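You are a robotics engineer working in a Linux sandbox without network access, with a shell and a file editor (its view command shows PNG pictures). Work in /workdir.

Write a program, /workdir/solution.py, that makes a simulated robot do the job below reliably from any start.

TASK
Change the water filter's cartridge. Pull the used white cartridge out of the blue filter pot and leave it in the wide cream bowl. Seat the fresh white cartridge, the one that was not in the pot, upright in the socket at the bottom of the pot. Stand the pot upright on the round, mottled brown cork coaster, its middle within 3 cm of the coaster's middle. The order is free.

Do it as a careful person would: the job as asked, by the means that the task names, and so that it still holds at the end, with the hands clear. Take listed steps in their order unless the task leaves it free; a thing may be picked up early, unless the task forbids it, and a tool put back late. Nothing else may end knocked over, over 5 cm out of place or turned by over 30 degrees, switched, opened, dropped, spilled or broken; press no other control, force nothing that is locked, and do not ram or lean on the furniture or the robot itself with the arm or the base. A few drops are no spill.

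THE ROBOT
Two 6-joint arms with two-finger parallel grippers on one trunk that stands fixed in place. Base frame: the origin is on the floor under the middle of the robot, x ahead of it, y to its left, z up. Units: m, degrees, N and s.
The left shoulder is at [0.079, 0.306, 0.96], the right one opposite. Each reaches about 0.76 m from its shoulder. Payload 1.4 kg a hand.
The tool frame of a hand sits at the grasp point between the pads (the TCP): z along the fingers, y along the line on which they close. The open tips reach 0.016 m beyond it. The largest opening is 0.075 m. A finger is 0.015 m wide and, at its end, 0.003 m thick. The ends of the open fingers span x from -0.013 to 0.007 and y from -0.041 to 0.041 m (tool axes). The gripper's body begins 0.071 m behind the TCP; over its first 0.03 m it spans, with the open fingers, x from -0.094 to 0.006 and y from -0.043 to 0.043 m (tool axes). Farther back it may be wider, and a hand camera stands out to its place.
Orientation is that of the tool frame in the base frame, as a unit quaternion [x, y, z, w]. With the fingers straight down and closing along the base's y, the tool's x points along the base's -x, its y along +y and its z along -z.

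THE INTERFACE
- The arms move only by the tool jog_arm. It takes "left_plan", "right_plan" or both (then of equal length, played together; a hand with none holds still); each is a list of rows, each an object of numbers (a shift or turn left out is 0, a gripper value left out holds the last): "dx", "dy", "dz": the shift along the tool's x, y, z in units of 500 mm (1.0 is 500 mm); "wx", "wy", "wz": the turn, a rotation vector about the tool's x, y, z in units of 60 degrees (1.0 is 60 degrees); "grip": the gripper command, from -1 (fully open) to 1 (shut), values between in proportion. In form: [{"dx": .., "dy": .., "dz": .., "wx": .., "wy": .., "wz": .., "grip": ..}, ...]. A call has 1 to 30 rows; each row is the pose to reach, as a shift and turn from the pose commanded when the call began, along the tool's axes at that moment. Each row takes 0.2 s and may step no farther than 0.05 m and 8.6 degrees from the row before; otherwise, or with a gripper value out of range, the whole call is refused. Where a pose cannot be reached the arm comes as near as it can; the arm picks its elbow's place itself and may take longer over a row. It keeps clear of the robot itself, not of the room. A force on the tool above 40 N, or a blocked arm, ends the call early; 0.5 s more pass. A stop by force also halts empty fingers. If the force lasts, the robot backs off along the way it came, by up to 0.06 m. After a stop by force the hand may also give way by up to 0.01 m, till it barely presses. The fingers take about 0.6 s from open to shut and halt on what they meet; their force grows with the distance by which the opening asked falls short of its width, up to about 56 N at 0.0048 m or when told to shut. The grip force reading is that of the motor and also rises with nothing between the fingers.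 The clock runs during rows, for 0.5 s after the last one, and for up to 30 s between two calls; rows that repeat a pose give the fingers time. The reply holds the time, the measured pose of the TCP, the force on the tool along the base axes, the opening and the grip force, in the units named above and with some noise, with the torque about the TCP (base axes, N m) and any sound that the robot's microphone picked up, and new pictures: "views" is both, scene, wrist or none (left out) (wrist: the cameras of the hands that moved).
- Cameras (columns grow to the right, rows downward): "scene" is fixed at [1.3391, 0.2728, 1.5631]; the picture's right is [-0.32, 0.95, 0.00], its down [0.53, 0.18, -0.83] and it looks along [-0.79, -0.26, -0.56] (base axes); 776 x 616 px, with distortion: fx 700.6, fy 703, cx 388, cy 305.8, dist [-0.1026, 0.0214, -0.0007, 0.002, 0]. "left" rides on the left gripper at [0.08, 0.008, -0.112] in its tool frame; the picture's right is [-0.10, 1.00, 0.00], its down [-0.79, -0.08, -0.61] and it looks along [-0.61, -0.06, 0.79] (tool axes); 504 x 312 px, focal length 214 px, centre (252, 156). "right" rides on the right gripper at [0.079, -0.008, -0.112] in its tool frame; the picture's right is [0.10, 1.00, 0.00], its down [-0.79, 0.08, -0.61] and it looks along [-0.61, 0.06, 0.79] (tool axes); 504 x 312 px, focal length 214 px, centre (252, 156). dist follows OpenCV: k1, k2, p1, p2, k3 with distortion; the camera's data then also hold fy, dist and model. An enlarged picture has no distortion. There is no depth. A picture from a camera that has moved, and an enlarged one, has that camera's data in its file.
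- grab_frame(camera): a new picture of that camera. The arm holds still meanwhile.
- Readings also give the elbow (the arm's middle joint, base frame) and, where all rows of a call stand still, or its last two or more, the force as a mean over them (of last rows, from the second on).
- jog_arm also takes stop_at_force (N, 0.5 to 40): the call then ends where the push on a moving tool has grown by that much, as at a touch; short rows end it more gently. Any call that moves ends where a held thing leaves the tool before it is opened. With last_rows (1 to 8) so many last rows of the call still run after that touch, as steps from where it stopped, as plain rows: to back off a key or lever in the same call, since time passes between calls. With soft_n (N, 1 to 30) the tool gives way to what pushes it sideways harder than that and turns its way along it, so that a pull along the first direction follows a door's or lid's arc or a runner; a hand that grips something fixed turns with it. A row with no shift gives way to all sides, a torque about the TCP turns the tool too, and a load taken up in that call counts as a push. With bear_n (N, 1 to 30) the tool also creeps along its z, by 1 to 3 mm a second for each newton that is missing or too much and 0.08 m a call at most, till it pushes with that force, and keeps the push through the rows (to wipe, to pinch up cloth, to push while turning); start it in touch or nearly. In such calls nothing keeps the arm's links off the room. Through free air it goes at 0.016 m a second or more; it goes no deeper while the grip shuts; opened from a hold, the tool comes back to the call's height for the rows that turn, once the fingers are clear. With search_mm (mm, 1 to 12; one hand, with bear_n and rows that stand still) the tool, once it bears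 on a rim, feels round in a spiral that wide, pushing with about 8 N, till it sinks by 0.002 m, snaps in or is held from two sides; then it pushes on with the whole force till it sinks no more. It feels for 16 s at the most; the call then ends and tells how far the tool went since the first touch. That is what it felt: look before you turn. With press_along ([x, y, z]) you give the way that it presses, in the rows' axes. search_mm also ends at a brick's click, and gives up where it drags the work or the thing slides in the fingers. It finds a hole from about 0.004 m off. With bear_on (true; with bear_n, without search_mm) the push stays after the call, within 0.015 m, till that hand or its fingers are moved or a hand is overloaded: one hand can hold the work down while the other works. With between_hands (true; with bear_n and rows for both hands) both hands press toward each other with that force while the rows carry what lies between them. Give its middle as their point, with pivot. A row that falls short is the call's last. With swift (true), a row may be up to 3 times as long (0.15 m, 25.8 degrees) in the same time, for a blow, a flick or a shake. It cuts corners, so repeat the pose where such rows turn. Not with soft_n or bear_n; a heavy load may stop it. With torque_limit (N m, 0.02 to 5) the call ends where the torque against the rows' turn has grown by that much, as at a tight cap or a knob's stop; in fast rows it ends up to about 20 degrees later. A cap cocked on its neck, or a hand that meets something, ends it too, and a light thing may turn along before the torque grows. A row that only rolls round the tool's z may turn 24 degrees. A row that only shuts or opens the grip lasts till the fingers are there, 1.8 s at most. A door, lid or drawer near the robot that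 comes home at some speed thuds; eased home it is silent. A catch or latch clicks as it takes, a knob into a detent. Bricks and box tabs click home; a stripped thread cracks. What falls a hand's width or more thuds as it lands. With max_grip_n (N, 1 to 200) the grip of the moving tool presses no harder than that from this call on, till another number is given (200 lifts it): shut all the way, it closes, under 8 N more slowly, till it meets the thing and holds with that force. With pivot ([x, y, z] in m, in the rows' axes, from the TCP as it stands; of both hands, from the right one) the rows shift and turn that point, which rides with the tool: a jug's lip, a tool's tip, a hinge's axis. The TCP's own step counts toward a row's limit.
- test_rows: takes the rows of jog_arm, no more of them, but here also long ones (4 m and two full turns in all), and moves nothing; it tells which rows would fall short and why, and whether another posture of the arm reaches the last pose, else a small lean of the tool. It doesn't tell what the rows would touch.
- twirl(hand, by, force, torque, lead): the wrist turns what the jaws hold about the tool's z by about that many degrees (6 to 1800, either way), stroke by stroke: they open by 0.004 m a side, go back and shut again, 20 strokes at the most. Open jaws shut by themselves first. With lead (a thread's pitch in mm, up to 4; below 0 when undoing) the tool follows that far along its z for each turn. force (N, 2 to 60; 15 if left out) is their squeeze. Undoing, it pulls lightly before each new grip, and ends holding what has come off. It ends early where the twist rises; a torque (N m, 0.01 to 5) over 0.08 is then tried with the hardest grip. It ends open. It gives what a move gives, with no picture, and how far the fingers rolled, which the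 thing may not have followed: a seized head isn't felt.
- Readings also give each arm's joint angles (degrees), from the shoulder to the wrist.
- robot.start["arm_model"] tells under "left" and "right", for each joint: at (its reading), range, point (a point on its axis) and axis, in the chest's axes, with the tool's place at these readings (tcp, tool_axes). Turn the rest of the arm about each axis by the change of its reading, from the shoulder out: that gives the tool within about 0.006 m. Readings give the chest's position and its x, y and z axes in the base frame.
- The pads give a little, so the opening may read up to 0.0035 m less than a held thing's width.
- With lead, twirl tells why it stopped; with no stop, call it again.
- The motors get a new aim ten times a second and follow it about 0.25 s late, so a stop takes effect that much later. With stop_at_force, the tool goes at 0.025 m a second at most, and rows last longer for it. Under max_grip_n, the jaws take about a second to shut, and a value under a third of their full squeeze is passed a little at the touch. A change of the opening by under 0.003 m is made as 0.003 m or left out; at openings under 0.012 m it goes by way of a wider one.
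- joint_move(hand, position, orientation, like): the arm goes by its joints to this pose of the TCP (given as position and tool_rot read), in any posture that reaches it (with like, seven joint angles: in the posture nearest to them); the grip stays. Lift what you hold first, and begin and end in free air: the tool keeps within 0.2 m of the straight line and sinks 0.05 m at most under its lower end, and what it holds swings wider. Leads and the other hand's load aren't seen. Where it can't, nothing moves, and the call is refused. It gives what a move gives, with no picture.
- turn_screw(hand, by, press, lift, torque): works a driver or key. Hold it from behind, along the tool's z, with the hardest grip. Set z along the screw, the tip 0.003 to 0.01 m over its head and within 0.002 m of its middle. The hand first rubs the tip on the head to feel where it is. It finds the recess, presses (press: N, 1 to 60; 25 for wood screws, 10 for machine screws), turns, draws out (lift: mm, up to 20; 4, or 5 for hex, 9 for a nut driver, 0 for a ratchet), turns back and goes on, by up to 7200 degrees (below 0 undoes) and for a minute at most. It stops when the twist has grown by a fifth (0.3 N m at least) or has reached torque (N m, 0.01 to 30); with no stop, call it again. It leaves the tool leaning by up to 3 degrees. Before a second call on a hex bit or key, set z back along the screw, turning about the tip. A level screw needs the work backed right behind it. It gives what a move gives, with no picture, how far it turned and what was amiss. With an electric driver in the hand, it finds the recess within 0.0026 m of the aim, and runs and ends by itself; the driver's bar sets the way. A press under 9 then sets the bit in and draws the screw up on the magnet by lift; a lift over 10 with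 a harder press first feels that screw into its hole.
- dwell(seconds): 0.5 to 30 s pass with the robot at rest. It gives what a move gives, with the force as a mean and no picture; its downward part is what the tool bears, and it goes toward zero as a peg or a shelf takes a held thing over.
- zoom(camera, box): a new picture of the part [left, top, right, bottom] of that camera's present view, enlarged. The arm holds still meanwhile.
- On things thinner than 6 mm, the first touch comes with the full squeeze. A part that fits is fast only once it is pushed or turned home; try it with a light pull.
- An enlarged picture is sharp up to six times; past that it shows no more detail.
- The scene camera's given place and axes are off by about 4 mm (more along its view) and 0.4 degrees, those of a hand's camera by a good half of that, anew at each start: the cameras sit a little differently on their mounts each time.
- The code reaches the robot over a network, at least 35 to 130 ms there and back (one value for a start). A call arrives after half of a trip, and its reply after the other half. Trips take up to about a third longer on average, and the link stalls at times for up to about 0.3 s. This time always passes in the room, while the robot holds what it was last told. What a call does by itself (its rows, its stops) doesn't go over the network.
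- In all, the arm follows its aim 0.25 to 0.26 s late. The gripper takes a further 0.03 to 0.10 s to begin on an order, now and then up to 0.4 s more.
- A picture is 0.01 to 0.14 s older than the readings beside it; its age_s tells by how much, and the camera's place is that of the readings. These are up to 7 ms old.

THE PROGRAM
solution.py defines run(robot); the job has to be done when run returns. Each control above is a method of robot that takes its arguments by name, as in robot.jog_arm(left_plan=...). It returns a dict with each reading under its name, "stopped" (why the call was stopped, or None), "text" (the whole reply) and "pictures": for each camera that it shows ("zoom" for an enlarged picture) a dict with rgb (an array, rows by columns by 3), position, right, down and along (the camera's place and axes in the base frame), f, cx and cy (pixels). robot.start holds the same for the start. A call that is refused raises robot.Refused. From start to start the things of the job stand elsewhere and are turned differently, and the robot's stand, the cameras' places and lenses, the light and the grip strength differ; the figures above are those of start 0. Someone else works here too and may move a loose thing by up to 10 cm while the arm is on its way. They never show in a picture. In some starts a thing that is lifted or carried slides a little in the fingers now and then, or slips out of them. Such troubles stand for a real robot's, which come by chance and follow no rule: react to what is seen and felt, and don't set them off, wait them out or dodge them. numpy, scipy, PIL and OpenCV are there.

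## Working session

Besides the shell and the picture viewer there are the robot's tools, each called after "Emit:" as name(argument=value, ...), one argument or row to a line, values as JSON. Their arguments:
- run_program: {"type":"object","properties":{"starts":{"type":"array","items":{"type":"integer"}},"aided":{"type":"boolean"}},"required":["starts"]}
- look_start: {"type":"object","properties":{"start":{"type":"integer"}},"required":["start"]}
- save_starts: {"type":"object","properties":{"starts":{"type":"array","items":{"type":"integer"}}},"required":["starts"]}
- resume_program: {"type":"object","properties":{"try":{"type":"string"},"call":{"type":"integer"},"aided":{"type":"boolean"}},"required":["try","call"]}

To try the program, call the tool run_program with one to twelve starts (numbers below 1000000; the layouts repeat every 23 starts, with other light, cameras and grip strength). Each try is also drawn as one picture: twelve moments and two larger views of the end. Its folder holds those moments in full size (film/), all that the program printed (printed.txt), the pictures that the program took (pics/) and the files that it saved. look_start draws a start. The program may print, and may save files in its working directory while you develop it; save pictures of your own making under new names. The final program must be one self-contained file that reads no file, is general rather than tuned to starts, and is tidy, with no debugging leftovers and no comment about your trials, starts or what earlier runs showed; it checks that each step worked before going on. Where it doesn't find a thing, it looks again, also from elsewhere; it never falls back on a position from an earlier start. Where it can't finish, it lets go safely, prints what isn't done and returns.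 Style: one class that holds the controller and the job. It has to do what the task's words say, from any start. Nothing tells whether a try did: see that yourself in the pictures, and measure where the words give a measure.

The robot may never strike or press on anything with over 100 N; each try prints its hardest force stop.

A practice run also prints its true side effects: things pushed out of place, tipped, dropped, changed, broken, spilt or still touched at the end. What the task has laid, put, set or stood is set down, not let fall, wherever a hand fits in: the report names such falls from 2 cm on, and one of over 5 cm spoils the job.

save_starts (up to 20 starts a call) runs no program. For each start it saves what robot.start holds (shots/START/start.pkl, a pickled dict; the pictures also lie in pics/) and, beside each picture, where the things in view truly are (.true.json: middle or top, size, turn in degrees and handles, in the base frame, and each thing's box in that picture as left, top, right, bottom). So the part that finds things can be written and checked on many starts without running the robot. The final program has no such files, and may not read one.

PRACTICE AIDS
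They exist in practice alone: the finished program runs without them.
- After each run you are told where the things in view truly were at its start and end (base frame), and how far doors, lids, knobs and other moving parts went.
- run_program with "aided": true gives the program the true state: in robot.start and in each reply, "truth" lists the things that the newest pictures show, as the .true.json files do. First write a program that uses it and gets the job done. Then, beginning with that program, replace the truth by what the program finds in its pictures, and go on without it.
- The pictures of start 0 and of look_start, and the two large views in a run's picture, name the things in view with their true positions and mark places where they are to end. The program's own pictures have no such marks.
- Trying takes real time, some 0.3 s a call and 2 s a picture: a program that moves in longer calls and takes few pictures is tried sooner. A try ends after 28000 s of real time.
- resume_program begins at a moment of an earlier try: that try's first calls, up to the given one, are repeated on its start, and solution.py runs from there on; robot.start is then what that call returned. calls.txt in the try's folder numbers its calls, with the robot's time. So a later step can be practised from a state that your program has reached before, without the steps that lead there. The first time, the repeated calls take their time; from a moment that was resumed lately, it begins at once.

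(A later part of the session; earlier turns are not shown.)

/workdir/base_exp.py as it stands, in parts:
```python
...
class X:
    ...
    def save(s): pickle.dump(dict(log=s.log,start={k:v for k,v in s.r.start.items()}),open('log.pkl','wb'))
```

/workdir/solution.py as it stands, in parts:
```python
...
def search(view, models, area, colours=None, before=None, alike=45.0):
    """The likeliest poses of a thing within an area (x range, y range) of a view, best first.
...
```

Emit:
run_program(
  starts=[111,112,113,114,115,116,117,118,119,120,121,128],
)

```text
start 111: the program ran to its end; ended at 180 s after 136 calls; force stops 0; side effects: none; picture: runs/043_start111/film.png
truly, at the start (base frame, m): filter cartridge middle [0.47, -0.272, 0.978], turned -90.0 degrees; stoneware fruit bowl middle [0.77, 0.027, 0.948], turned -76.0 degrees; filter cartridge middle [0.708, -0.335, 0.958], turned 27.0 degrees; water filter pot middle [0.47, -0.272, 0.976], turned -90.0 degrees; cork coaster middle [0.43, -0.103, 0.917], turned -106.0 degrees
truly, at the end (base frame, m): filter cartridge middle [0.724, 0.005, 0.964], turned -63.0 degrees; stoneware fruit bowl middle [0.77, 0.027, 0.948], turned -76.0 degrees; filter cartridge middle [0.434, -0.102, 0.984], turned 58.0 degrees; cartridge seat in the filter pot top [0.433, -0.103, 0.939], turned -77.0 degrees; water filter pot middle [0.433, -0.103, 0.982], turned -77.0 degrees; cork coaster middle [0.43, -0.103, 0.917], turned -106.0 degrees
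truly, parts that move: island top drawer slides from 0 (shut) to 440 (open) mm: 0 at the start, 0 to 0 on the way, 0 at the end
The job is done.

start 112: the program ran to its end; ended at 249 s after 180 calls; force stops 0; side effects: none; picture: runs/043_start112/film.png
truly, at the start (base frame, m): filter cartridge middle [0.437, -0.05, 0.978], turned -90.0 degrees; stoneware fruit bowl middle [0.764, 0.094, 0.948], turned -173.0 degrees; filter cartridge middle [0.686, -0.143, 0.958], turned -137.0 degrees; water filter pot middle [0.437, -0.05, 0.976], turned -90.0 degrees; cork coaster middle [0.398, 0.204, 0.917], turned 95.0 degrees
truly, at the end (base frame, m): filter cartridge middle [0.728, 0.109, 0.964], turned -68.0 degrees; stoneware fruit bowl middle [0.764, 0.094, 0.948], turned -173.0 degrees; filter cartridge middle [0.403, 0.201, 0.984], turned -94.0 degrees; cartridge seat in the filter pot top [0.401, 0.201, 0.939], turned -50.0 degrees; water filter pot middle [0.401, 0.201, 0.982], turned -50.0 degrees; cork coaster middle [0.398, 0.204, 0.917], turned 95.0 degrees
truly, parts that move: island top drawer slides from 0 (shut) to 440 (open) mm: 0 at the start, 0 to 0 on the way, 0 at the end
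Trouble: the fresh cartridge slipped out of the fingers.
The job is done.

start 113: the program ran to its end; ended at 182 s after 140 calls; force stops 0; side effects: none; picture: runs/043_start113/film.png
truly, at the start (base frame, m): filter cartridge middle [0.52, 0.064, 0.978], turned -90.0 degrees; stoneware fruit bowl middle [0.782, 0.269, 0.948], turned 6.0 degrees; filter cartridge middle [0.646, -0.078, 0.958], turned 17.0 degrees; cartridge seat in the filter pot top [0.52, 0.064, 0.933], turned -90.0 degrees; water filter pot middle [0.52, 0.064, 0.976], turned -90.0 degrees; cork coaster middle [0.4, 0.215, 0.917], turned -178.0 degrees
truly, at the end (base frame, m): filter cartridge middle [0.743, 0.271, 0.964], turned -71.0 degrees; stoneware fruit bowl middle [0.782, 0.269, 0.948], turned 6.0 degrees; filter cartridge middle [0.404, 0.215, 0.984], turned 54.0 degrees; cartridge seat in the filter pot top [0.404, 0.214, 0.939], turned -85.0 degrees; water filter pot middle [0.404, 0.214, 0.982], turned -85.0 degrees; cork coaster middle [0.4, 0.215, 0.917], turned -178.0 degrees
truly, parts that move: island top drawer slides from 0 (shut) to 440 (open) mm: 0 at the start, 0 to 0 on the way, 0 at the end
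The job is done.

start 114: the program ran to its end; ended at 189 s after 137 calls; force stops 0; side effects: none; picture: runs/043_start114/film.png
truly, at the start (base frame, m): filter cartridge middle [0.52, 0.06, 0.978], turned -90.0 degrees; stoneware fruit bowl middle [0.803, 0.236, 0.948], turned 110.0 degrees; filter cartridge middle [0.602, -0.108, 0.958], turned 115.0 degrees; cartridge seat in the filter pot top [0.52, 0.06, 0.933], turned -90.0 degrees; water filter pot middle [0.52, 0.06, 0.976], turned -90.0 degrees; cork coaster middle [0.427, 0.194, 0.917], turned -179.0 degrees
truly, at the end (base frame, m): filter cartridge middle [0.779, 0.231, 0.964], turned -59.0 degrees; stoneware fruit bowl middle [0.803, 0.236, 0.948], turned 110.0 degrees; filter cartridge middle [0.436, 0.201, 0.984], turned 138.0 degrees; cartridge seat in the filter pot top [0.435, 0.201, 0.939], turned -88.0 degrees; water filter pot middle [0.435, 0.201, 0.982], turned -88.0 degrees; cork coaster middle [0.427, 0.194, 0.917], turned -179.0 degrees
truly, parts that move: island top drawer slides from 0 (shut) to 440 (open) mm: 0 at the start, 0 to 0 on the way, 0 at the end
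The job is done.

start 115: the program ran to its end; ended at 449 s after 287 calls; force stops 0; side effects: none; picture: runs/043_start115/film.png
truly, at the start (base frame, m): filter cartridge middle [0.52, -0.068, 0.978], turned -90.0 degrees; stoneware fruit bowl middle [0.786, 0.087, 0.948], turned -176.0 degrees; filter cartridge middle [0.729, -0.25, 0.958], turned -61.0 degrees; water filter pot middle [0.52, -0.068, 0.976], turned -90.0 degrees; cork coaster middle [0.416, 0.094, 0.917], turned 57.0 degrees
truly, at the end (base frame, m): filter cartridge middle [0.737, 0.111, 0.964], turned -72.0 degrees; stoneware fruit bowl middle [0.786, 0.087, 0.948], turned -176.0 degrees; filter cartridge middle [0.415, 0.09, 0.984], turned -3.0 degrees; water filter pot middle [0.414, 0.09, 0.982], turned -76.0 degrees; cork coaster middle [0.416, 0.094, 0.917], turned 57.0 degrees
truly, parts that move: island top drawer slides from 0 (shut) to 440 (open) mm: 0 at the start, 0 to 0 on the way, 0 at the end
Trouble: the fresh cartridge slipped out of the fingers.
Trouble: the fresh cartridge is not where it was seen.
Trouble: the fresh cartridge slipped out of the fingers.
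The job is done.

start 116: the program ran to its end; ended at 268 s after 203 calls; force stops 0; side effects: none; picture: runs/043_start116/film.png
truly, at the start (base frame, m): filter cartridge middle [0.439, 0.0, 0.978], turned -90.0 degrees; stoneware fruit bowl middle [0.766, 0.255, 0.948], turned -91.0 degrees; filter cartridge middle [0.608, -0.036, 0.958], turned -106.0 degrees; water filter pot middle [0.439, 0.0, 0.976], turned -90.0 degrees; cork coaster middle [0.366, 0.188, 0.917], turned 178.0 degrees
truly, at the end (base frame, m): filter cartridge middle [0.737, 0.261, 0.964], turned -61.0 degrees; stoneware fruit bowl middle [0.766, 0.255, 0.948], turned -91.0 degrees; filter cartridge middle [0.369, 0.192, 0.984], turned -95.0 degrees; cartridge seat in the filter pot top [0.369, 0.191, 0.939], turned -58.0 degrees; water filter pot middle [0.369, 0.191, 0.982], turned -58.0 degrees; cork coaster middle [0.367, 0.188, 0.917], turned 178.0 degrees
truly, parts that move: island top drawer slides from 0 (shut) to 440 (open) mm: 0 at the start, 0 to 0 on the way, 0 at the end
The job is done.

start 117: the program ran to its end; ended at 218 s after 168 calls; force stops 0; side effects: none; picture: runs/043_start117/film.png
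truly, at the start (base frame, m): filter cartridge middle [0.427, -0.05, 0.978], turned -90.0 degrees; stoneware fruit bowl middle [0.727, 0.243, 0.948], turned -102.0 degrees; filter cartridge middle [0.545, -0.11, 0.958], turned -21.0 degrees; water filter pot middle [0.427, -0.05, 0.976], turned -90.0 degrees; cork coaster middle [0.405, 0.11, 0.917], turned 80.0 degrees
truly, at the end (base frame, m): filter cartridge middle [0.698, 0.242, 0.964], turned -46.0 degrees; stoneware fruit bowl middle [0.727, 0.243, 0.948], turned -102.0 degrees; filter cartridge middle [0.409, 0.107, 0.984], turned -10.0 degrees; cartridge seat in the filter pot top [0.408, 0.109, 0.939], turned -71.0 degrees; water filter pot middle [0.408, 0.109, 0.982], turned -71.0 degrees; cork coaster middle [0.406, 0.11, 0.917], turned 80.0 degrees
truly, parts that move: island top drawer slides from 0 (shut) to 440 (open) mm: 0 at the start, 0 to 0 on the way, 0 at the end
Trouble: the fresh cartridge slipped out of the fingers.
The job is done.

start 118: the program ran to its end; ended at 189 s after 138 calls; force stops 0; side effects: none; picture: runs/043_start118/film.png
truly, at the start (base frame, m): filter cartridge middle [0.52, -0.083, 0.978], turned -90.0 degrees; stoneware fruit bowl middle [0.763, 0.208, 0.948], turned 68.0 degrees; filter cartridge middle [0.701, -0.158, 0.958], turned -7.0 degrees; cartridge seat in the filter pot top [0.52, -0.083, 0.933], turned -90.0 degrees; water filter pot middle [0.52, -0.083, 0.976], turned -90.0 degrees; cork coaster middle [0.454, 0.147, 0.917], turned 151.0 degrees
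truly, at the end (base frame, m): filter cartridge middle [0.719, 0.2, 0.964], turned -61.0 degrees; stoneware fruit bowl middle [0.763, 0.208, 0.948], turned 68.0 degrees; filter cartridge middle [0.46, 0.149, 0.984], turned 28.0 degrees; cartridge seat in the filter pot top [0.459, 0.148, 0.939], turned -79.0 degrees; water filter pot middle [0.459, 0.148, 0.982], turned -79.0 degrees; cork coaster middle [0.454, 0.147, 0.917], turned 150.0 degrees
truly, parts that move: island top drawer slides from 0 (shut) to 440 (open) mm: 0 at the start, 0 to 0 on the way, 0 at the end
The job is done.

start 119: the program ran to its end; ended at 237 s after 174 calls; force stops 0; side effects: none; picture: runs/043_start119/film.png
truly, at the start (base frame, m): filter cartridge middle [0.651, -0.057, 0.978], turned -45.0 degrees; stoneware fruit bowl middle [0.725, 0.325, 0.948], turned -127.0 degrees; filter cartridge middle [0.754, 0.01, 0.958], turned -97.0 degrees; cartridge seat in the filter pot top [0.651, -0.057, 0.933], turned -45.0 degrees; water filter pot middle [0.651, -0.057, 0.976], turned -45.0 degrees; cork coaster middle [0.427, 0.078, 0.917], turned -103.0 degrees
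truly, at the end (base frame, m): filter cartridge middle [0.703, 0.323, 0.964], turned -3.0 degrees; stoneware fruit bowl middle [0.725, 0.325, 0.948], turned -127.0 degrees; filter cartridge middle [0.431, 0.078, 0.984], turned -105.0 degrees; water filter pot middle [0.429, 0.079, 0.982], turned -42.0 degrees
truly, parts that move: island top drawer slides from 0 (shut) to 440 (open) mm: 0 at the start, 0 to 0 on the way, 0 at the end
The job is done.

start 120: the program ran to its end; ended at 214 s after 159 calls; force stops 0; side effects: none; picture: runs/043_start120/film.png
truly, at the start (base frame, m): filter cartridge middle [0.47, -0.038, 0.978], turned -90.0 degrees; stoneware fruit bowl middle [0.693, 0.289, 0.948], turned -72.0 degrees; filter cartridge middle [0.721, -0.069, 0.958], turned -125.0 degrees; cartridge seat in the filter pot top [0.47, -0.038, 0.933], turned -90.0 degrees; water filter pot middle [0.47, -0.038, 0.976], turned -90.0 degrees; cork coaster middle [0.343, 0.222, 0.917], turned -52.0 degrees
truly, at the end (base frame, m): filter cartridge middle [0.681, 0.279, 0.964], turned -53.0 degrees; stoneware fruit bowl middle [0.693, 0.289, 0.948], turned -72.0 degrees; filter cartridge middle [0.347, 0.222, 0.984], turned -79.0 degrees; cartridge seat in the filter pot top [0.345, 0.222, 0.939], turned -73.0 degrees; water filter pot middle [0.345, 0.222, 0.982], turned -73.0 degrees; cork coaster middle [0.343, 0.222, 0.917], turned -52.0 degrees
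truly, parts that move: island top drawer slides from 0 (shut) to 440 (open) mm: 0 at the start, 0 to 0 on the way, 0 at the end
The job is done.

start 121: the program ran to its end; ended at 199 s after 142 calls; force stops 0; side effects: none; picture: runs/043_start121/film.png
truly, at the start (base frame, m): filter cartridge middle [0.539, -0.05, 0.978], turned -90.0 degrees; stoneware fruit bowl middle [0.772, 0.264, 0.948], turned 170.0 degrees; filter cartridge middle [0.715, -0.159, 0.958], turned -168.0 degrees; water filter pot middle [0.539, -0.05, 0.976], turned -90.0 degrees; cork coaster middle [0.502, 0.138, 0.917], turned 116.0 degrees
truly, at the end (base frame, m): filter cartridge middle [0.735, 0.258, 0.964], turned -43.0 degrees; stoneware fruit bowl middle [0.772, 0.264, 0.948], turned 170.0 degrees; filter cartridge middle [0.508, 0.137, 0.984], turned -135.0 degrees; cartridge seat in the filter pot top [0.507, 0.137, 0.939], turned -65.0 degrees; water filter pot middle [0.507, 0.137, 0.982], turned -65.0 degrees; cork coaster middle [0.503, 0.138, 0.917], turned 116.0 degrees
truly, parts that move: island top drawer slides from 0 (shut) to 440 (open) mm: 0 at the start, 0 to 0 on the way, 0 at the end
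The job is done.

start 128: the program ran to its end; ended at 261 s after 187 calls; force stops 0; side effects: none; picture: runs/043_start128/film.png
truly, at the start (base frame, m): filter cartridge middle [0.611, 0.0, 0.978], turned -90.0 degrees; stoneware fruit bowl middle [0.918, 0.255, 0.948], turned -72.0 degrees; filter cartridge middle [0.659, -0.17, 0.958], turned 112.0 degrees; cartridge seat in the filter pot top [0.611, 0.0, 0.933], turned -90.0 degrees; water filter pot middle [0.611, 0.0, 0.976], turned -90.0 degrees; cork coaster middle [0.533, 0.219, 0.917], turned 159.0 degrees
truly, at the end (base frame, m): filter cartridge middle [0.855, 0.251, 0.945], turned -96.0 degrees; stoneware fruit bowl middle [0.918, 0.255, 0.948], turned -72.0 degrees; filter cartridge middle [0.524, 0.224, 0.984], turned 151.0 degrees; water filter pot middle [0.522, 0.224, 0.982], turned -32.0 degrees
truly, parts that move: island top drawer slides from 0 (shut) to 440 (open) mm: 0 at the start, 0 to 0 on the way, 0 at the end
The job is done.
```

```bash
cd /workdir && cmp solution.py runs/043_start128/solution.py && echo same && python3 - <<'EOF'
from PIL import Image, ImageDraw
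import numpy as np, ast, re, collections
S=[111,112,113,114,115,116,117,118,119,120,121,128]
W=Image.new('RGB',(4*400,3*317))
for i,s in enumerate(S):
    im=Image.open(f'runs/043_start{s}/film.png').convert('RGB').crop((68,600,572,1000)).resize((400,317)); ImageDraw.Draw(im).text((4,4),str(s),fill='red'); W.paste(im,((i%4)*400,(i//4)*317))
W.save('tmp/ends.png')
pot=[(.433,-.103),(.401,.201),(.404,.214),(.435,.201),(.414,.09),(.369,.191),(.408,.109),(.459,.148),(.429,.079),(.345,.222),(.507,.137),(.522,.224)]
co=[(.43,-.103),(.398,.204),(.4,.215),(.427,.194),(.416,.094),(.367,.188),(.406,.11),(.454,.147),(.427,.078),(.343,.222),(.503,.138),(.533,.219)]
print(np.round(1000*np.linalg.norm(np.subtract(pot,co),axis=1)))
src=open('solution.py').read(); t=ast.parse(src)
words=collections.Counter(re.findall(r'\w+',src))
for n in ast.walk(t):
    if isinstance(n,(ast.FunctionDef,ast.ClassDef)) and words[n.name]<2: print('unused',n.name)
    if isinstance(n,ast.FunctionDef):
        st={x.id for x in ast.walk(n) if isinstance(x,ast.Name) and isinstance(x.ctx,ast.Store)}|{a.arg for a in n.args.args}
        ld={x.id for x in ast.walk(n) if isinstance(x,ast.Name) and isinstance(x.ctx,ast.Load)}
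        if st-ld-{'_','self'}: print('unused local',n.name,st-ld-{'_','self'})
for n in t.body:
    if isinstance(n,ast.Assign):
        for x in ast.walk(n.targets[0]):
            if isinstance(x,ast.Name) and words[x.id]<2: print('unused const',x.id)
print([l for l in src.splitlines() if re.search(r'open\(|truth|pickle|imwrite|debug|TODO|\btrial\b.*#|start \d',l)])
print([n.name for n in t.body if isinstance(n,ast.ClassDef)])
EOF
grep -n "#" solution.py | cut -c1-170
```

```text
same
[ 3.  4.  4. 11.  4.  4.  2.  5.  2.  2.  4. 12.]
unused local white_knob {'shape'}
unused __init__
unused local plan_socket {'name'}
[]
['CartridgeChange']
19:WORK_AREA = ((0.2, 1.1), (-0.8, 0.7))      # the ranges of x and y in which things are sought
21:# A shape has an outer and an inner profile (heights, radii) and the edges that it shows.
22:# A ring is (radius, height, arc seen from above, arc seen from below, cue), a side is
23:# (radius, height, radius, height, cue); the cue tells how the picture changes across that edge, going outward.
47:SOCKET_FLOOR, SOCKET_TOP = 0.020, 0.036    # above the pot's foot
48:SHOULDER, KNOB = 0.060, 0.082              # above a cartridge's foot: the top of its body, and its knob
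49:LYING = 84.3                               # the lean of a cartridge that lies on its tapered side
51:HOLDS = [(KNOB, GRIP_OPENING), (0.038, FULL_OPENING)]    # the heights at which a cartridge is taken, with the openings
52:NARROW_HOLDS = [(0.077, 0.030), (0.045, 0.064)]          # the same for one that has toppled in the pot
53:LEAST_BEND = 15.0                          # with a straighter elbow an arm sways, and reaches hardly any farther
54:STANDOFF = 0.04                            # how far back along the fingers a hand stops before it closes in
55:CARRY, OVER_POT = 0.028, 0.145             # how high a foot is carried, and lifted to pass the pot's rim
56:AWKWARD, UNFIT = 10.0, 100.0               # the costs of a plan that is a last resort, and of one that cannot be
62:# ---------------------------------------------------------------- geometry
122:# ---------------------------------------------------------------- pictures
336:# ---------------------------------------------------------------- arms
620:# ---------------------------------------------------------------- searching a whole picture
722:        # How far each hand truly hangs below its reading, and how it is turned about its outward and left axes.
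724:        self.things = {}      # where things were last seen or left
725:        self.astray = {}      # where things were before they went missing
726:        self.ground = []      # points of the counter that things have stood on
731:    # ------------------------------------------------------------ what is known
810:    # ------------------------------------------------------------ what is possible
851:    # ------------------------------------------------------------ moving
991:    # ------------------------------------------------------------ looking
1101:        if guess.shape is CARTRIDGE and seen.support <= enough:      # it may have swung round the grasp point
1136:        support = seen.support - 0.12 * in_pot      # the many edges in the pot bear out wrong poses too
1278:    # ------------------------------------------------------------ planning
1287:            swing = swing - askew / 4.5      # keeps the grasp point in line with the arm as the hand rolls
1299:        if np.mean(height) > SHOULDER:      # the fingers have to pass the cartridge's body, on their wide or slim side
1468:    # ------------------------------------------------------------ handling
1635:        if all(self.lower(hand, goal) > 0.018 for _ in range(2)):      # friction alone may halt the first go
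1715:    # ------------------------------------------------------------ the job
```

View /workdir/tmp/ends.png

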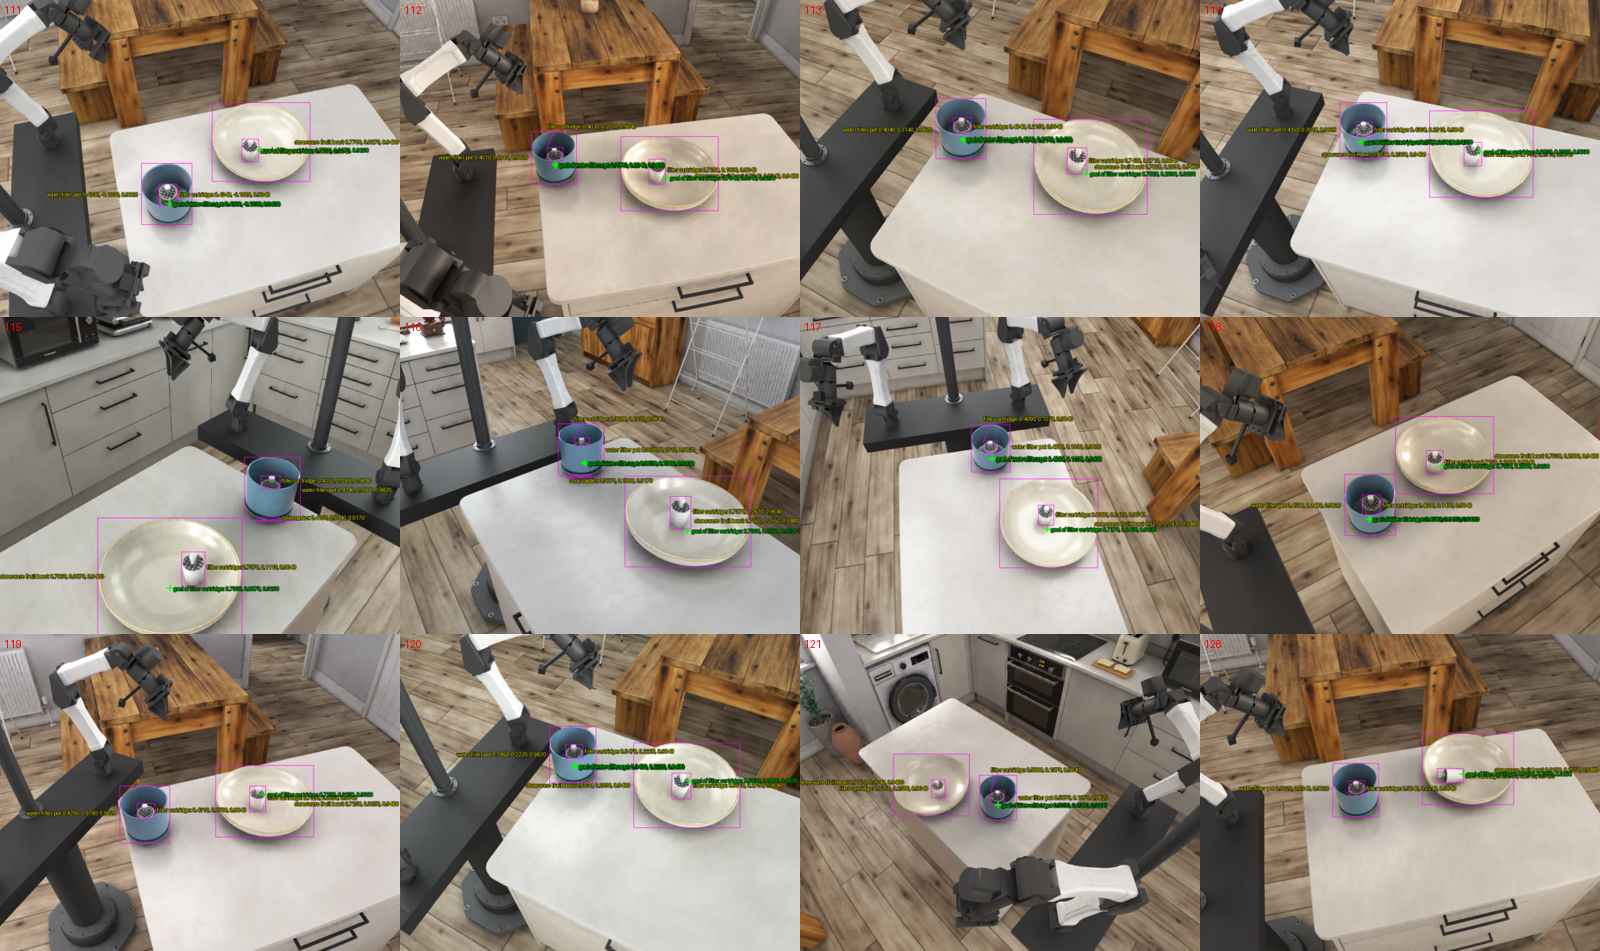

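Emit:
run_program(
  starts=[105,122,123,124,125,126,127,129,130,131,132,133],
)

```text
start 105: the program ran to its end; ended at 237 s after 177 calls; force stops 0; side effects: none; picture: runs/044_start105/film.png
truly, at the start (base frame, m): filter cartridge middle [0.611, 0.0, 0.978], turned -90.0 degrees; stoneware fruit bowl middle [0.918, 0.255, 0.948], turned -72.0 degrees; filter cartridge middle [0.659, -0.17, 0.958], turned 112.0 degrees; cartridge seat in the filter pot top [0.611, 0.0, 0.933], turned -90.0 degrees; water filter pot middle [0.611, 0.0, 0.976], turned -90.0 degrees; cork coaster middle [0.533, 0.219, 0.917], turned 159.0 degrees
truly, at the end (base frame, m): filter cartridge middle [0.857, 0.232, 0.945], turned 118.0 degrees; stoneware fruit bowl middle [0.918, 0.255, 0.948], turned -72.0 degrees; filter cartridge middle [0.543, 0.224, 0.984], turned 152.0 degrees; water filter pot middle [0.542, 0.224, 0.982], turned -69.0 degrees
truly, parts that move: island top drawer slides from 0 (shut) to 440 (open) mm: 0 at the start, 0 to 0 on the way, 0 at the end
The job is done.

start 122: the program ran to its end; ended at 188 s after 138 calls; force stops 0; side effects: none; picture: runs/044_start122/film.png
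truly, at the start (base frame, m): filter cartridge middle [0.431, -0.05, 0.978], turned -90.0 degrees; stoneware fruit bowl middle [0.773, 0.182, 0.948], turned 146.0 degrees; filter cartridge middle [0.658, -0.204, 0.958], turned 34.0 degrees; water filter pot middle [0.431, -0.05, 0.976], turned -90.0 degrees; cork coaster middle [0.448, 0.117, 0.917], turned 8.0 degrees
truly, at the end (base frame, m): filter cartridge middle [0.731, 0.188, 0.964], turned -55.0 degrees; stoneware fruit bowl middle [0.773, 0.182, 0.948], turned 146.0 degrees; filter cartridge middle [0.45, 0.117, 0.984], turned 71.0 degrees; cartridge seat in the filter pot top [0.451, 0.116, 0.939], turned -76.0 degrees; water filter pot middle [0.451, 0.116, 0.982], turned -76.0 degrees; cork coaster middle [0.448, 0.117, 0.917], turned 8.0 degrees
truly, parts that move: island top drawer slides from 0 (shut) to 440 (open) mm: 0 at the start, 0 to 0 on the way, 0 at the end
The job is done.

start 123: the program ran to its end; ended at 221 s after 167 calls; force stops 0; side effects: none; picture: runs/044_start123/film.png
truly, at the start (base frame, m): filter cartridge middle [0.52, 0.059, 0.978], turned -90.0 degrees; stoneware fruit bowl middle [0.805, 0.224, 0.948], turned 13.0 degrees; filter cartridge middle [0.717, -0.016, 0.958], turned -4.0 degrees; water filter pot middle [0.52, 0.059, 0.976], turned -90.0 degrees; cork coaster middle [0.411, 0.219, 0.917], turned 28.0 degrees
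truly, at the end (base frame, m): filter cartridge middle [0.751, 0.226, 0.964], turned -63.0 degrees; stoneware fruit bowl middle [0.805, 0.224, 0.948], turned 13.0 degrees; filter cartridge middle [0.416, 0.218, 0.984], turned 24.0 degrees; water filter pot middle [0.415, 0.218, 0.982], turned -85.0 degrees; cork coaster middle [0.411, 0.219, 0.917], turned 28.0 degrees
truly, parts that move: island top drawer slides from 0 (shut) to 440 (open) mm: 0 at the start, 0 to 0 on the way, 0 at the end
The job is done.

start 124: the program ran to its end; ended at 191 s after 139 calls; force stops 0; side effects: none; picture: runs/044_start124/film.png
truly, at the start (base frame, m): filter cartridge middle [0.52, 0.015, 0.978], turned -90.0 degrees; stoneware fruit bowl middle [0.799, 0.209, 0.948], turned 9.0 degrees; filter cartridge middle [0.642, -0.223, 0.958], turned -20.0 degrees; cartridge seat in the filter pot top [0.52, 0.015, 0.933], turned -90.0 degrees; water filter pot middle [0.52, 0.015, 0.976], turned -90.0 degrees; cork coaster middle [0.462, 0.165, 0.917], turned -62.0 degrees
truly, at the end (base frame, m): filter cartridge middle [0.742, 0.212, 0.964], turned -59.0 degrees; stoneware fruit bowl middle [0.799, 0.209, 0.948], turned 9.0 degrees; filter cartridge middle [0.465, 0.165, 0.984], turned 22.0 degrees; cartridge seat in the filter pot top [0.465, 0.166, 0.939], turned -74.0 degrees; water filter pot middle [0.465, 0.166, 0.982], turned -74.0 degrees; cork coaster middle [0.462, 0.165, 0.917], turned -62.0 degrees
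truly, parts that move: island top drawer slides from 0 (shut) to 440 (open) mm: 0 at the start, 0 to 0 on the way, 0 at the end
The job is done.

start 125: the program ran to its end; ended at 274 s after 191 calls; force stops 0; side effects: none; picture: runs/044_start125/film.png
truly, at the start (base frame, m): filter cartridge middle [0.471, -0.45, 0.978], turned -90.0 degrees; stoneware fruit bowl middle [0.757, -0.266, 0.948], turned 90.0 degrees; filter cartridge middle [0.68, -0.551, 0.958], turned -36.0 degrees; water filter pot middle [0.471, -0.45, 0.976], turned -90.0 degrees; cork coaster middle [0.411, -0.292, 0.917], turned 109.0 degrees
truly, at the end (base frame, m): filter cartridge middle [0.719, -0.265, 0.964], turned -74.0 degrees; stoneware fruit bowl middle [0.757, -0.266, 0.948], turned 90.0 degrees; filter cartridge middle [0.416, -0.292, 0.984], turned -12.0 degrees; water filter pot middle [0.414, -0.292, 0.982], turned -73.0 degrees
truly, parts that move: island top drawer slides from 0 (shut) to 440 (open) mm: 0 at the start, 0 to 0 on the way, 0 at the end
Trouble: the fresh cartridge is not where it was seen.
The job is done.

start 126: the program ran to its end; ended at 246 s after 168 calls; force stops 0; side effects: none; picture: runs/044_start126/film.png
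truly, at the start (base frame, m): filter cartridge middle [0.57, -0.095, 0.978], turned -90.0 degrees; stoneware fruit bowl middle [0.746, 0.211, 0.948], turned -93.0 degrees; filter cartridge middle [0.667, -0.217, 0.958], turned -64.0 degrees; water filter pot middle [0.57, -0.095, 0.976], turned -90.0 degrees; cork coaster middle [0.494, 0.148, 0.917], turned 68.0 degrees
truly, at the end (base frame, m): filter cartridge middle [0.707, 0.218, 0.964], turned -39.0 degrees; stoneware fruit bowl middle [0.746, 0.211, 0.948], turned -93.0 degrees; filter cartridge middle [0.501, 0.153, 0.984], turned -25.0 degrees; water filter pot middle [0.499, 0.152, 0.982], turned -50.0 degrees; cork coaster middle [0.494, 0.148, 0.917], turned 68.0 degrees
truly, parts that move: island top drawer slides from 0 (shut) to 440 (open) mm: 0 at the start, 0 to 0 on the way, 0 at the end
The job is done.

start 127: the program ran to its end; ended at 175 s after 127 calls; force stops 0; side effects: none; picture: runs/044_start127/film.png
truly, at the start (base frame, m): filter cartridge middle [0.436, 0.0, 0.978], turned -90.0 degrees; stoneware fruit bowl middle [0.746, 0.256, 0.948], turned -113.0 degrees; filter cartridge middle [0.599, -0.042, 0.958], turned -139.0 degrees; water filter pot middle [0.436, 0.0, 0.976], turned -90.0 degrees; cork coaster middle [0.404, 0.204, 0.917], turned -26.0 degrees
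truly, at the end (base frame, m): filter cartridge middle [0.718, 0.259, 0.964], turned -52.0 degrees; stoneware fruit bowl middle [0.746, 0.256, 0.948], turned -113.0 degrees; filter cartridge middle [0.41, 0.204, 0.984], turned -123.0 degrees; water filter pot middle [0.408, 0.203, 0.982], turned -75.0 degrees
truly, parts that move: island top drawer slides from 0 (shut) to 440 (open) mm: 0 at the start, 0 to 0 on the way, 0 at the end
The job is done.

start 129: the program ran to its end; ended at 174 s after 130 calls; force stops 0; side effects: none; picture: runs/044_start129/film.png
truly, at the start (base frame, m): filter cartridge middle [0.511, -0.2, 0.978], turned -90.0 degrees; stoneware fruit bowl middle [0.735, 0.075, 0.948], turned -5.0 degrees; filter cartridge middle [0.684, -0.257, 0.958], turned 161.0 degrees; water filter pot middle [0.511, -0.2, 0.976], turned -90.0 degrees; cork coaster middle [0.47, 0.002, 0.917], turned -20.0 degrees
truly, at the end (base frame, m): filter cartridge middle [0.714, 0.095, 0.964], turned -63.0 degrees; stoneware fruit bowl middle [0.735, 0.075, 0.948], turned -5.0 degrees; filter cartridge middle [0.474, 0.008, 0.984], turned -166.0 degrees; water filter pot middle [0.473, 0.008, 0.982], turned -73.0 degrees
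truly, parts that move: island top drawer slides from 0 (shut) to 440 (open) mm: 0 at the start, 0 to 0 on the way, 0 at the end
The job is done.

start 130: the program ran to its end; ended at 253 s after 182 calls; force stops 0; side effects: none; picture: runs/044_start130/film.png
truly, at the start (base frame, m): filter cartridge middle [0.531, -0.1, 0.978], turned -90.0 degrees; stoneware fruit bowl middle [0.807, 0.139, 0.948], turned -12.0 degrees; filter cartridge middle [0.808, -0.14, 0.958], turned 119.0 degrees; water filter pot middle [0.531, -0.1, 0.976], turned -90.0 degrees; cork coaster middle [0.502, 0.089, 0.917], turned -86.0 degrees
truly, at the end (base frame, m): filter cartridge middle [0.765, 0.144, 0.964], turned -51.0 degrees; stoneware fruit bowl middle [0.807, 0.139, 0.948], turned -12.0 degrees; filter cartridge middle [0.506, 0.092, 0.984], turned 138.0 degrees; water filter pot middle [0.504, 0.093, 0.982], turned -61.0 degrees; cork coaster middle [0.503, 0.089, 0.917], turned -86.0 degrees
truly, parts that move: island top drawer slides from 0 (shut) to 440 (open) mm: 0 at the start, 0 to 0 on the way, 0 at the end
The job is done.

start 131: the program ran to its end; ended at 274 s after 198 calls; force stops 0; side effects: none; picture: runs/044_start131/film.png
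truly, at the start (base frame, m): filter cartridge middle [0.52, 0.03, 0.978], turned -90.0 degrees; stoneware fruit bowl middle [0.818, 0.306, 0.948], turned -87.0 degrees; filter cartridge middle [0.681, -0.095, 0.958], turned 89.0 degrees; water filter pot middle [0.52, 0.03, 0.976], turned -90.0 degrees; cork coaster middle [0.412, 0.204, 0.917], turned 36.0 degrees
truly, at the end (base frame, m): filter cartridge middle [0.762, 0.303, 0.964], turned -59.0 degrees; stoneware fruit bowl middle [0.818, 0.306, 0.948], turned -87.0 degrees; filter cartridge middle [0.413, 0.208, 0.984], turned 123.0 degrees; water filter pot middle [0.413, 0.206, 0.982], turned -66.0 degrees; cork coaster middle [0.413, 0.204, 0.917], turned 36.0 degrees
truly, parts that move: island top drawer slides from 0 (shut) to 440 (open) mm: 0 at the start, 0 to 0 on the way, 0 at the end
Trouble: the pot is not where it was seen.
The job is done.

start 132: the program ran to its end; ended at 196 s after 139 calls; force stops 0; side effects: none; picture: runs/044_start132/film.png
truly, at the start (base frame, m): filter cartridge middle [0.428, -0.05, 0.978], turned -90.0 degrees; stoneware fruit bowl middle [0.647, 0.209, 0.948], turned -93.0 degrees; filter cartridge middle [0.71, -0.138, 0.958], turned 142.0 degrees; water filter pot middle [0.428, -0.05, 0.976], turned -90.0 degrees; cork coaster middle [0.39, 0.148, 0.917], turned -4.0 degrees
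truly, at the end (base frame, m): filter cartridge middle [0.633, 0.212, 0.964], turned -55.0 degrees; stoneware fruit bowl middle [0.647, 0.209, 0.948], turned -93.0 degrees; filter cartridge middle [0.395, 0.151, 0.984], turned -180.0 degrees; cartridge seat in the filter pot top [0.394, 0.15, 0.939], turned -77.0 degrees; water filter pot middle [0.394, 0.15, 0.982], turned -77.0 degrees; cork coaster middle [0.39, 0.148, 0.917], turned -4.0 degrees
truly, parts that move: island top drawer slides from 0 (shut) to 440 (open) mm: 0 at the start, 0 to 0 on the way, 0 at the end
The job is done.

start 133: the program ran to its end; ended at 186 s after 136 calls; force stops 0; side effects: none; picture: runs/044_start133/film.png
truly, at the start (base frame, m): filter cartridge middle [0.52, 0.038, 0.978], turned -90.0 degrees; stoneware fruit bowl middle [0.718, 0.316, 0.948], turned 88.0 degrees; filter cartridge middle [0.641, -0.005, 0.958], turned 29.0 degrees; cartridge seat in the filter pot top [0.52, 0.038, 0.933], turned -90.0 degrees; water filter pot middle [0.52, 0.038, 0.976], turned -90.0 degrees; cork coaster middle [0.449, 0.201, 0.917], turned 80.0 degrees
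truly, at the end (base frame, m): filter cartridge middle [0.688, 0.309, 0.964], turned -57.0 degrees; stoneware fruit bowl middle [0.718, 0.316, 0.948], turned 88.0 degrees; filter cartridge middle [0.455, 0.202, 0.984], turned 44.0 degrees; cartridge seat in the filter pot top [0.453, 0.202, 0.939], turned -85.0 degrees; water filter pot middle [0.453, 0.202, 0.982], turned -85.0 degrees; cork coaster middle [0.449, 0.201, 0.917], turned 80.0 degrees
truly, parts that move: island top drawer slides from 0 (shut) to 440 (open) mm: 0 at the start, 0 to 0 on the way, 0 at the end
The job is done.
```

```bash
cd /workdir && cmp solution.py runs/044_start133/solution.py && echo same && python3 - <<'EOF'
from PIL import Image, ImageDraw
import numpy as np
S=[105,122,123,124,125,126,127,129,130,131,132,133]
W=Image.new('RGB',(4*400,3*317))
for i,s in enumerate(S):
    im=Image.open(f'runs/044_start{s}/film.png').convert('RGB').crop((68,600,572,1000)).resize((400,317)); ImageDraw.Draw(im).text((4,4),str(s),fill='red'); W.paste(im,((i%4)*400,(i//4)*317))
W.save('tmp/ends2.png')
pot=[(.542,.224),(.451,.116),(.415,.218),(.465,.166),(.414,-.292),(.499,.152),(.408,.203),(.473,.008),(.504,.093),(.413,.206),(.394,.15),(.453,.202)]
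co=[(.533,.219),(.448,.117),(.411,.219),(.462,.165),(.411,-.292),(.494,.148),(.404,.204),(.47,.002),(.503,.089),(.413,.204),(.39,.148),(.449,.201)]
print(np.round(1000*np.linalg.norm(np.subtract(pot,co),axis=1)))
W=Image.new('RGB',(1280,1800))
for i,s in enumerate([112,115,117]):
    W.paste(Image.open(f'runs/043_start{s}/film.png').convert('RGB').crop((0,0,1280,600)),(0,600*i))
W.save('tmp/slips.png')
EOF
grep -H Trouble runs/04[34]_*/printed.txt
```

```text
same
[10.  3.  4.  3.  3.  6.  4.  7.  4.  2.  4.  4.]
runs/043_start112/printed.txt:Trouble: the fresh cartridge slipped out of the fingers.
runs/043_start115/printed.txt:Trouble: the fresh cartridge slipped out of the fingers.
runs/043_start115/printed.txt:Trouble: the fresh cartridge is not where it was seen.
runs/043_start115/printed.txt:Trouble: the fresh cartridge slipped out of the fingers.
runs/043_start117/printed.txt:Trouble: the fresh cartridge slipped out of the fingers.
runs/044_start125/printed.txt:Trouble: the fresh cartridge is not where it was seen.
runs/044_start131/printed.txt:Trouble: the pot is not where it was seen.
```

View /workdir/tmp/ends2.png

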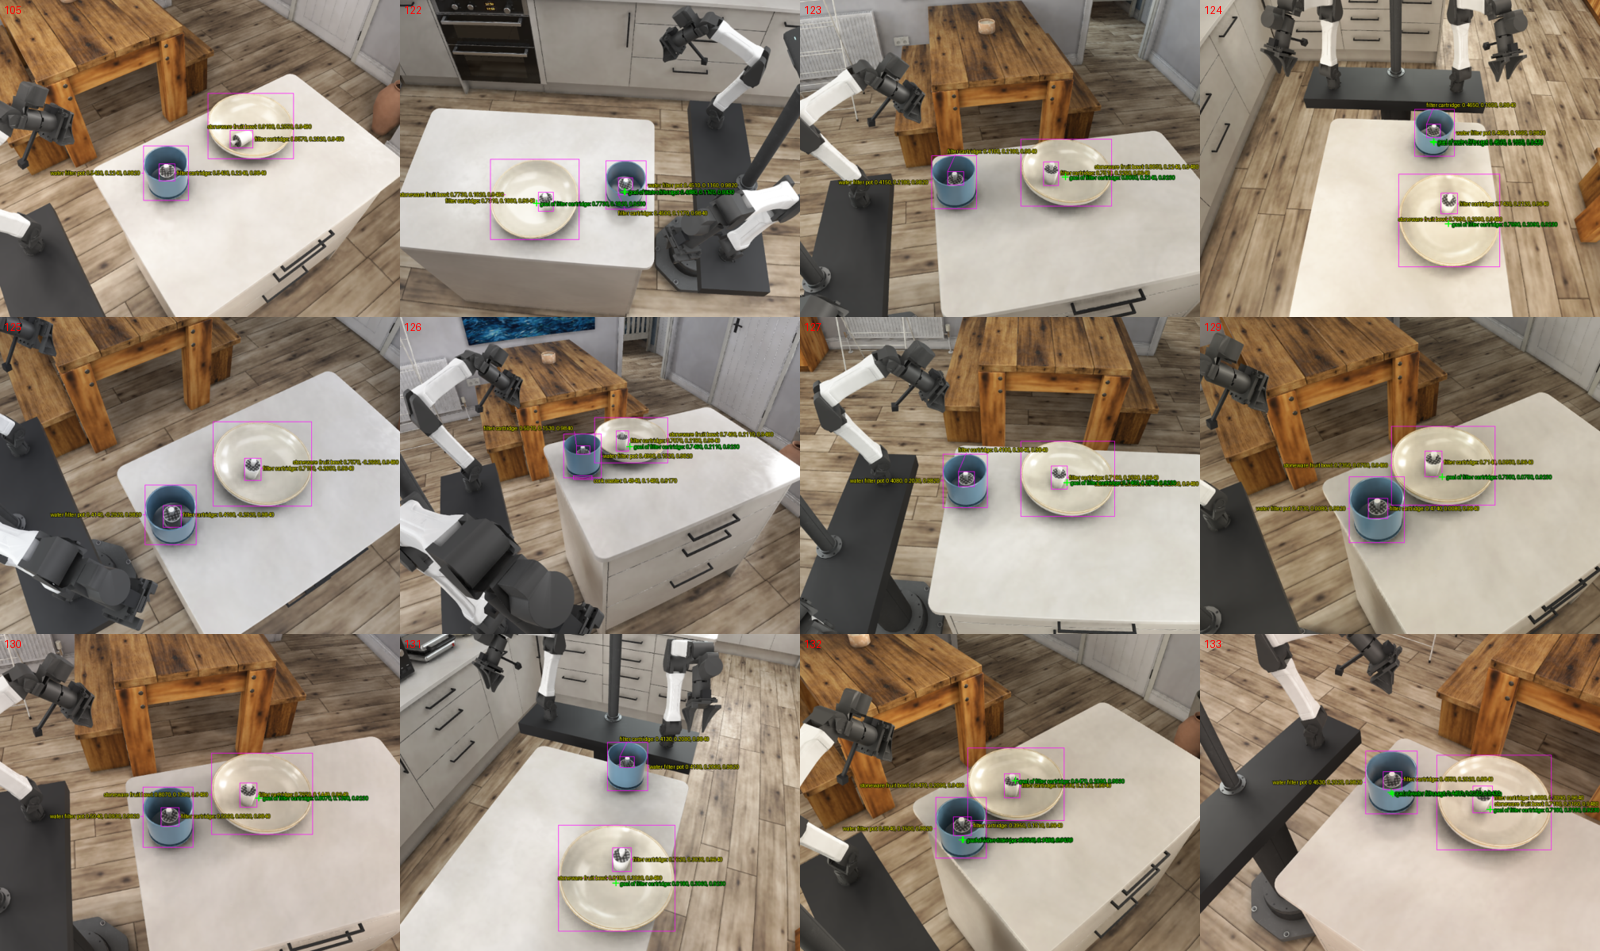

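View /workdir/tmp/slips.png

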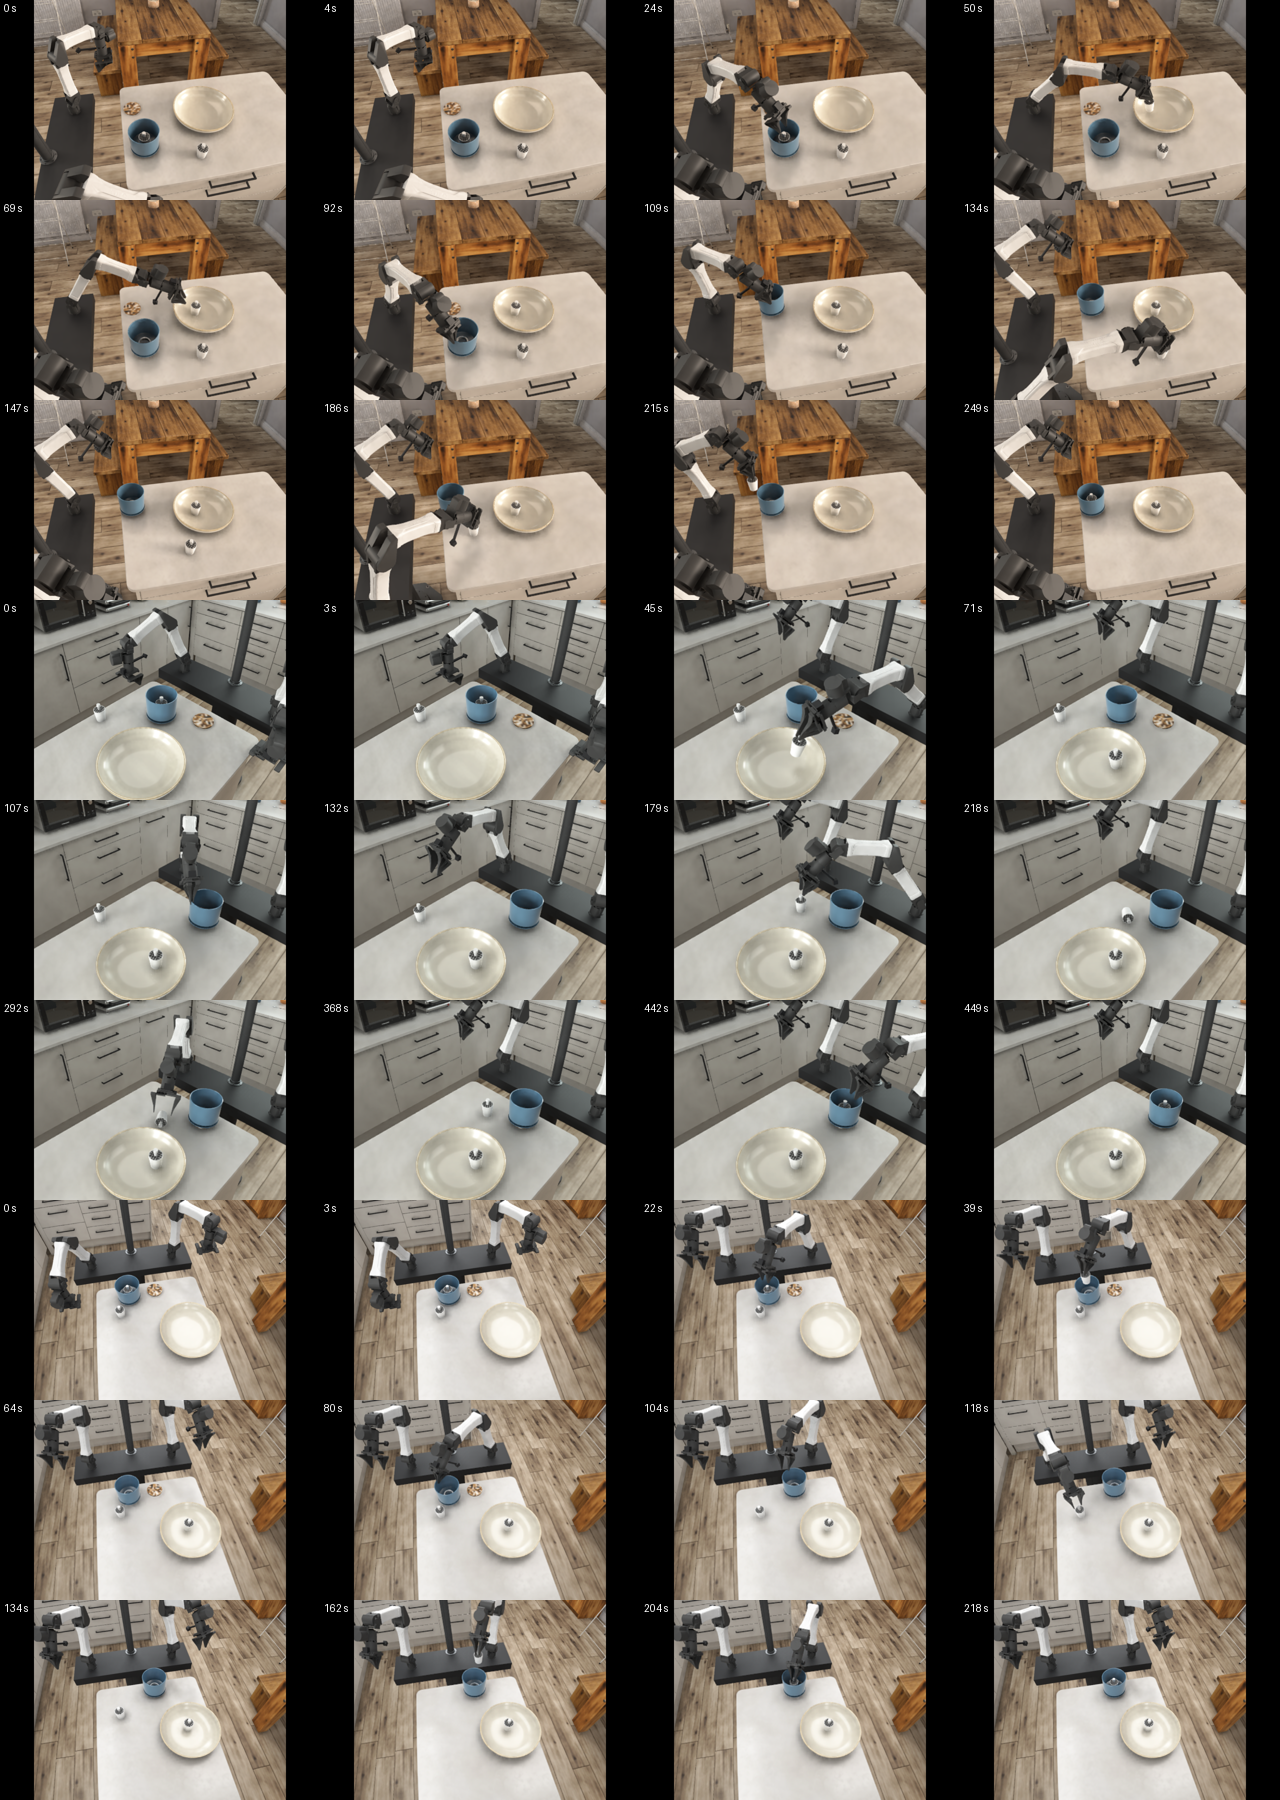

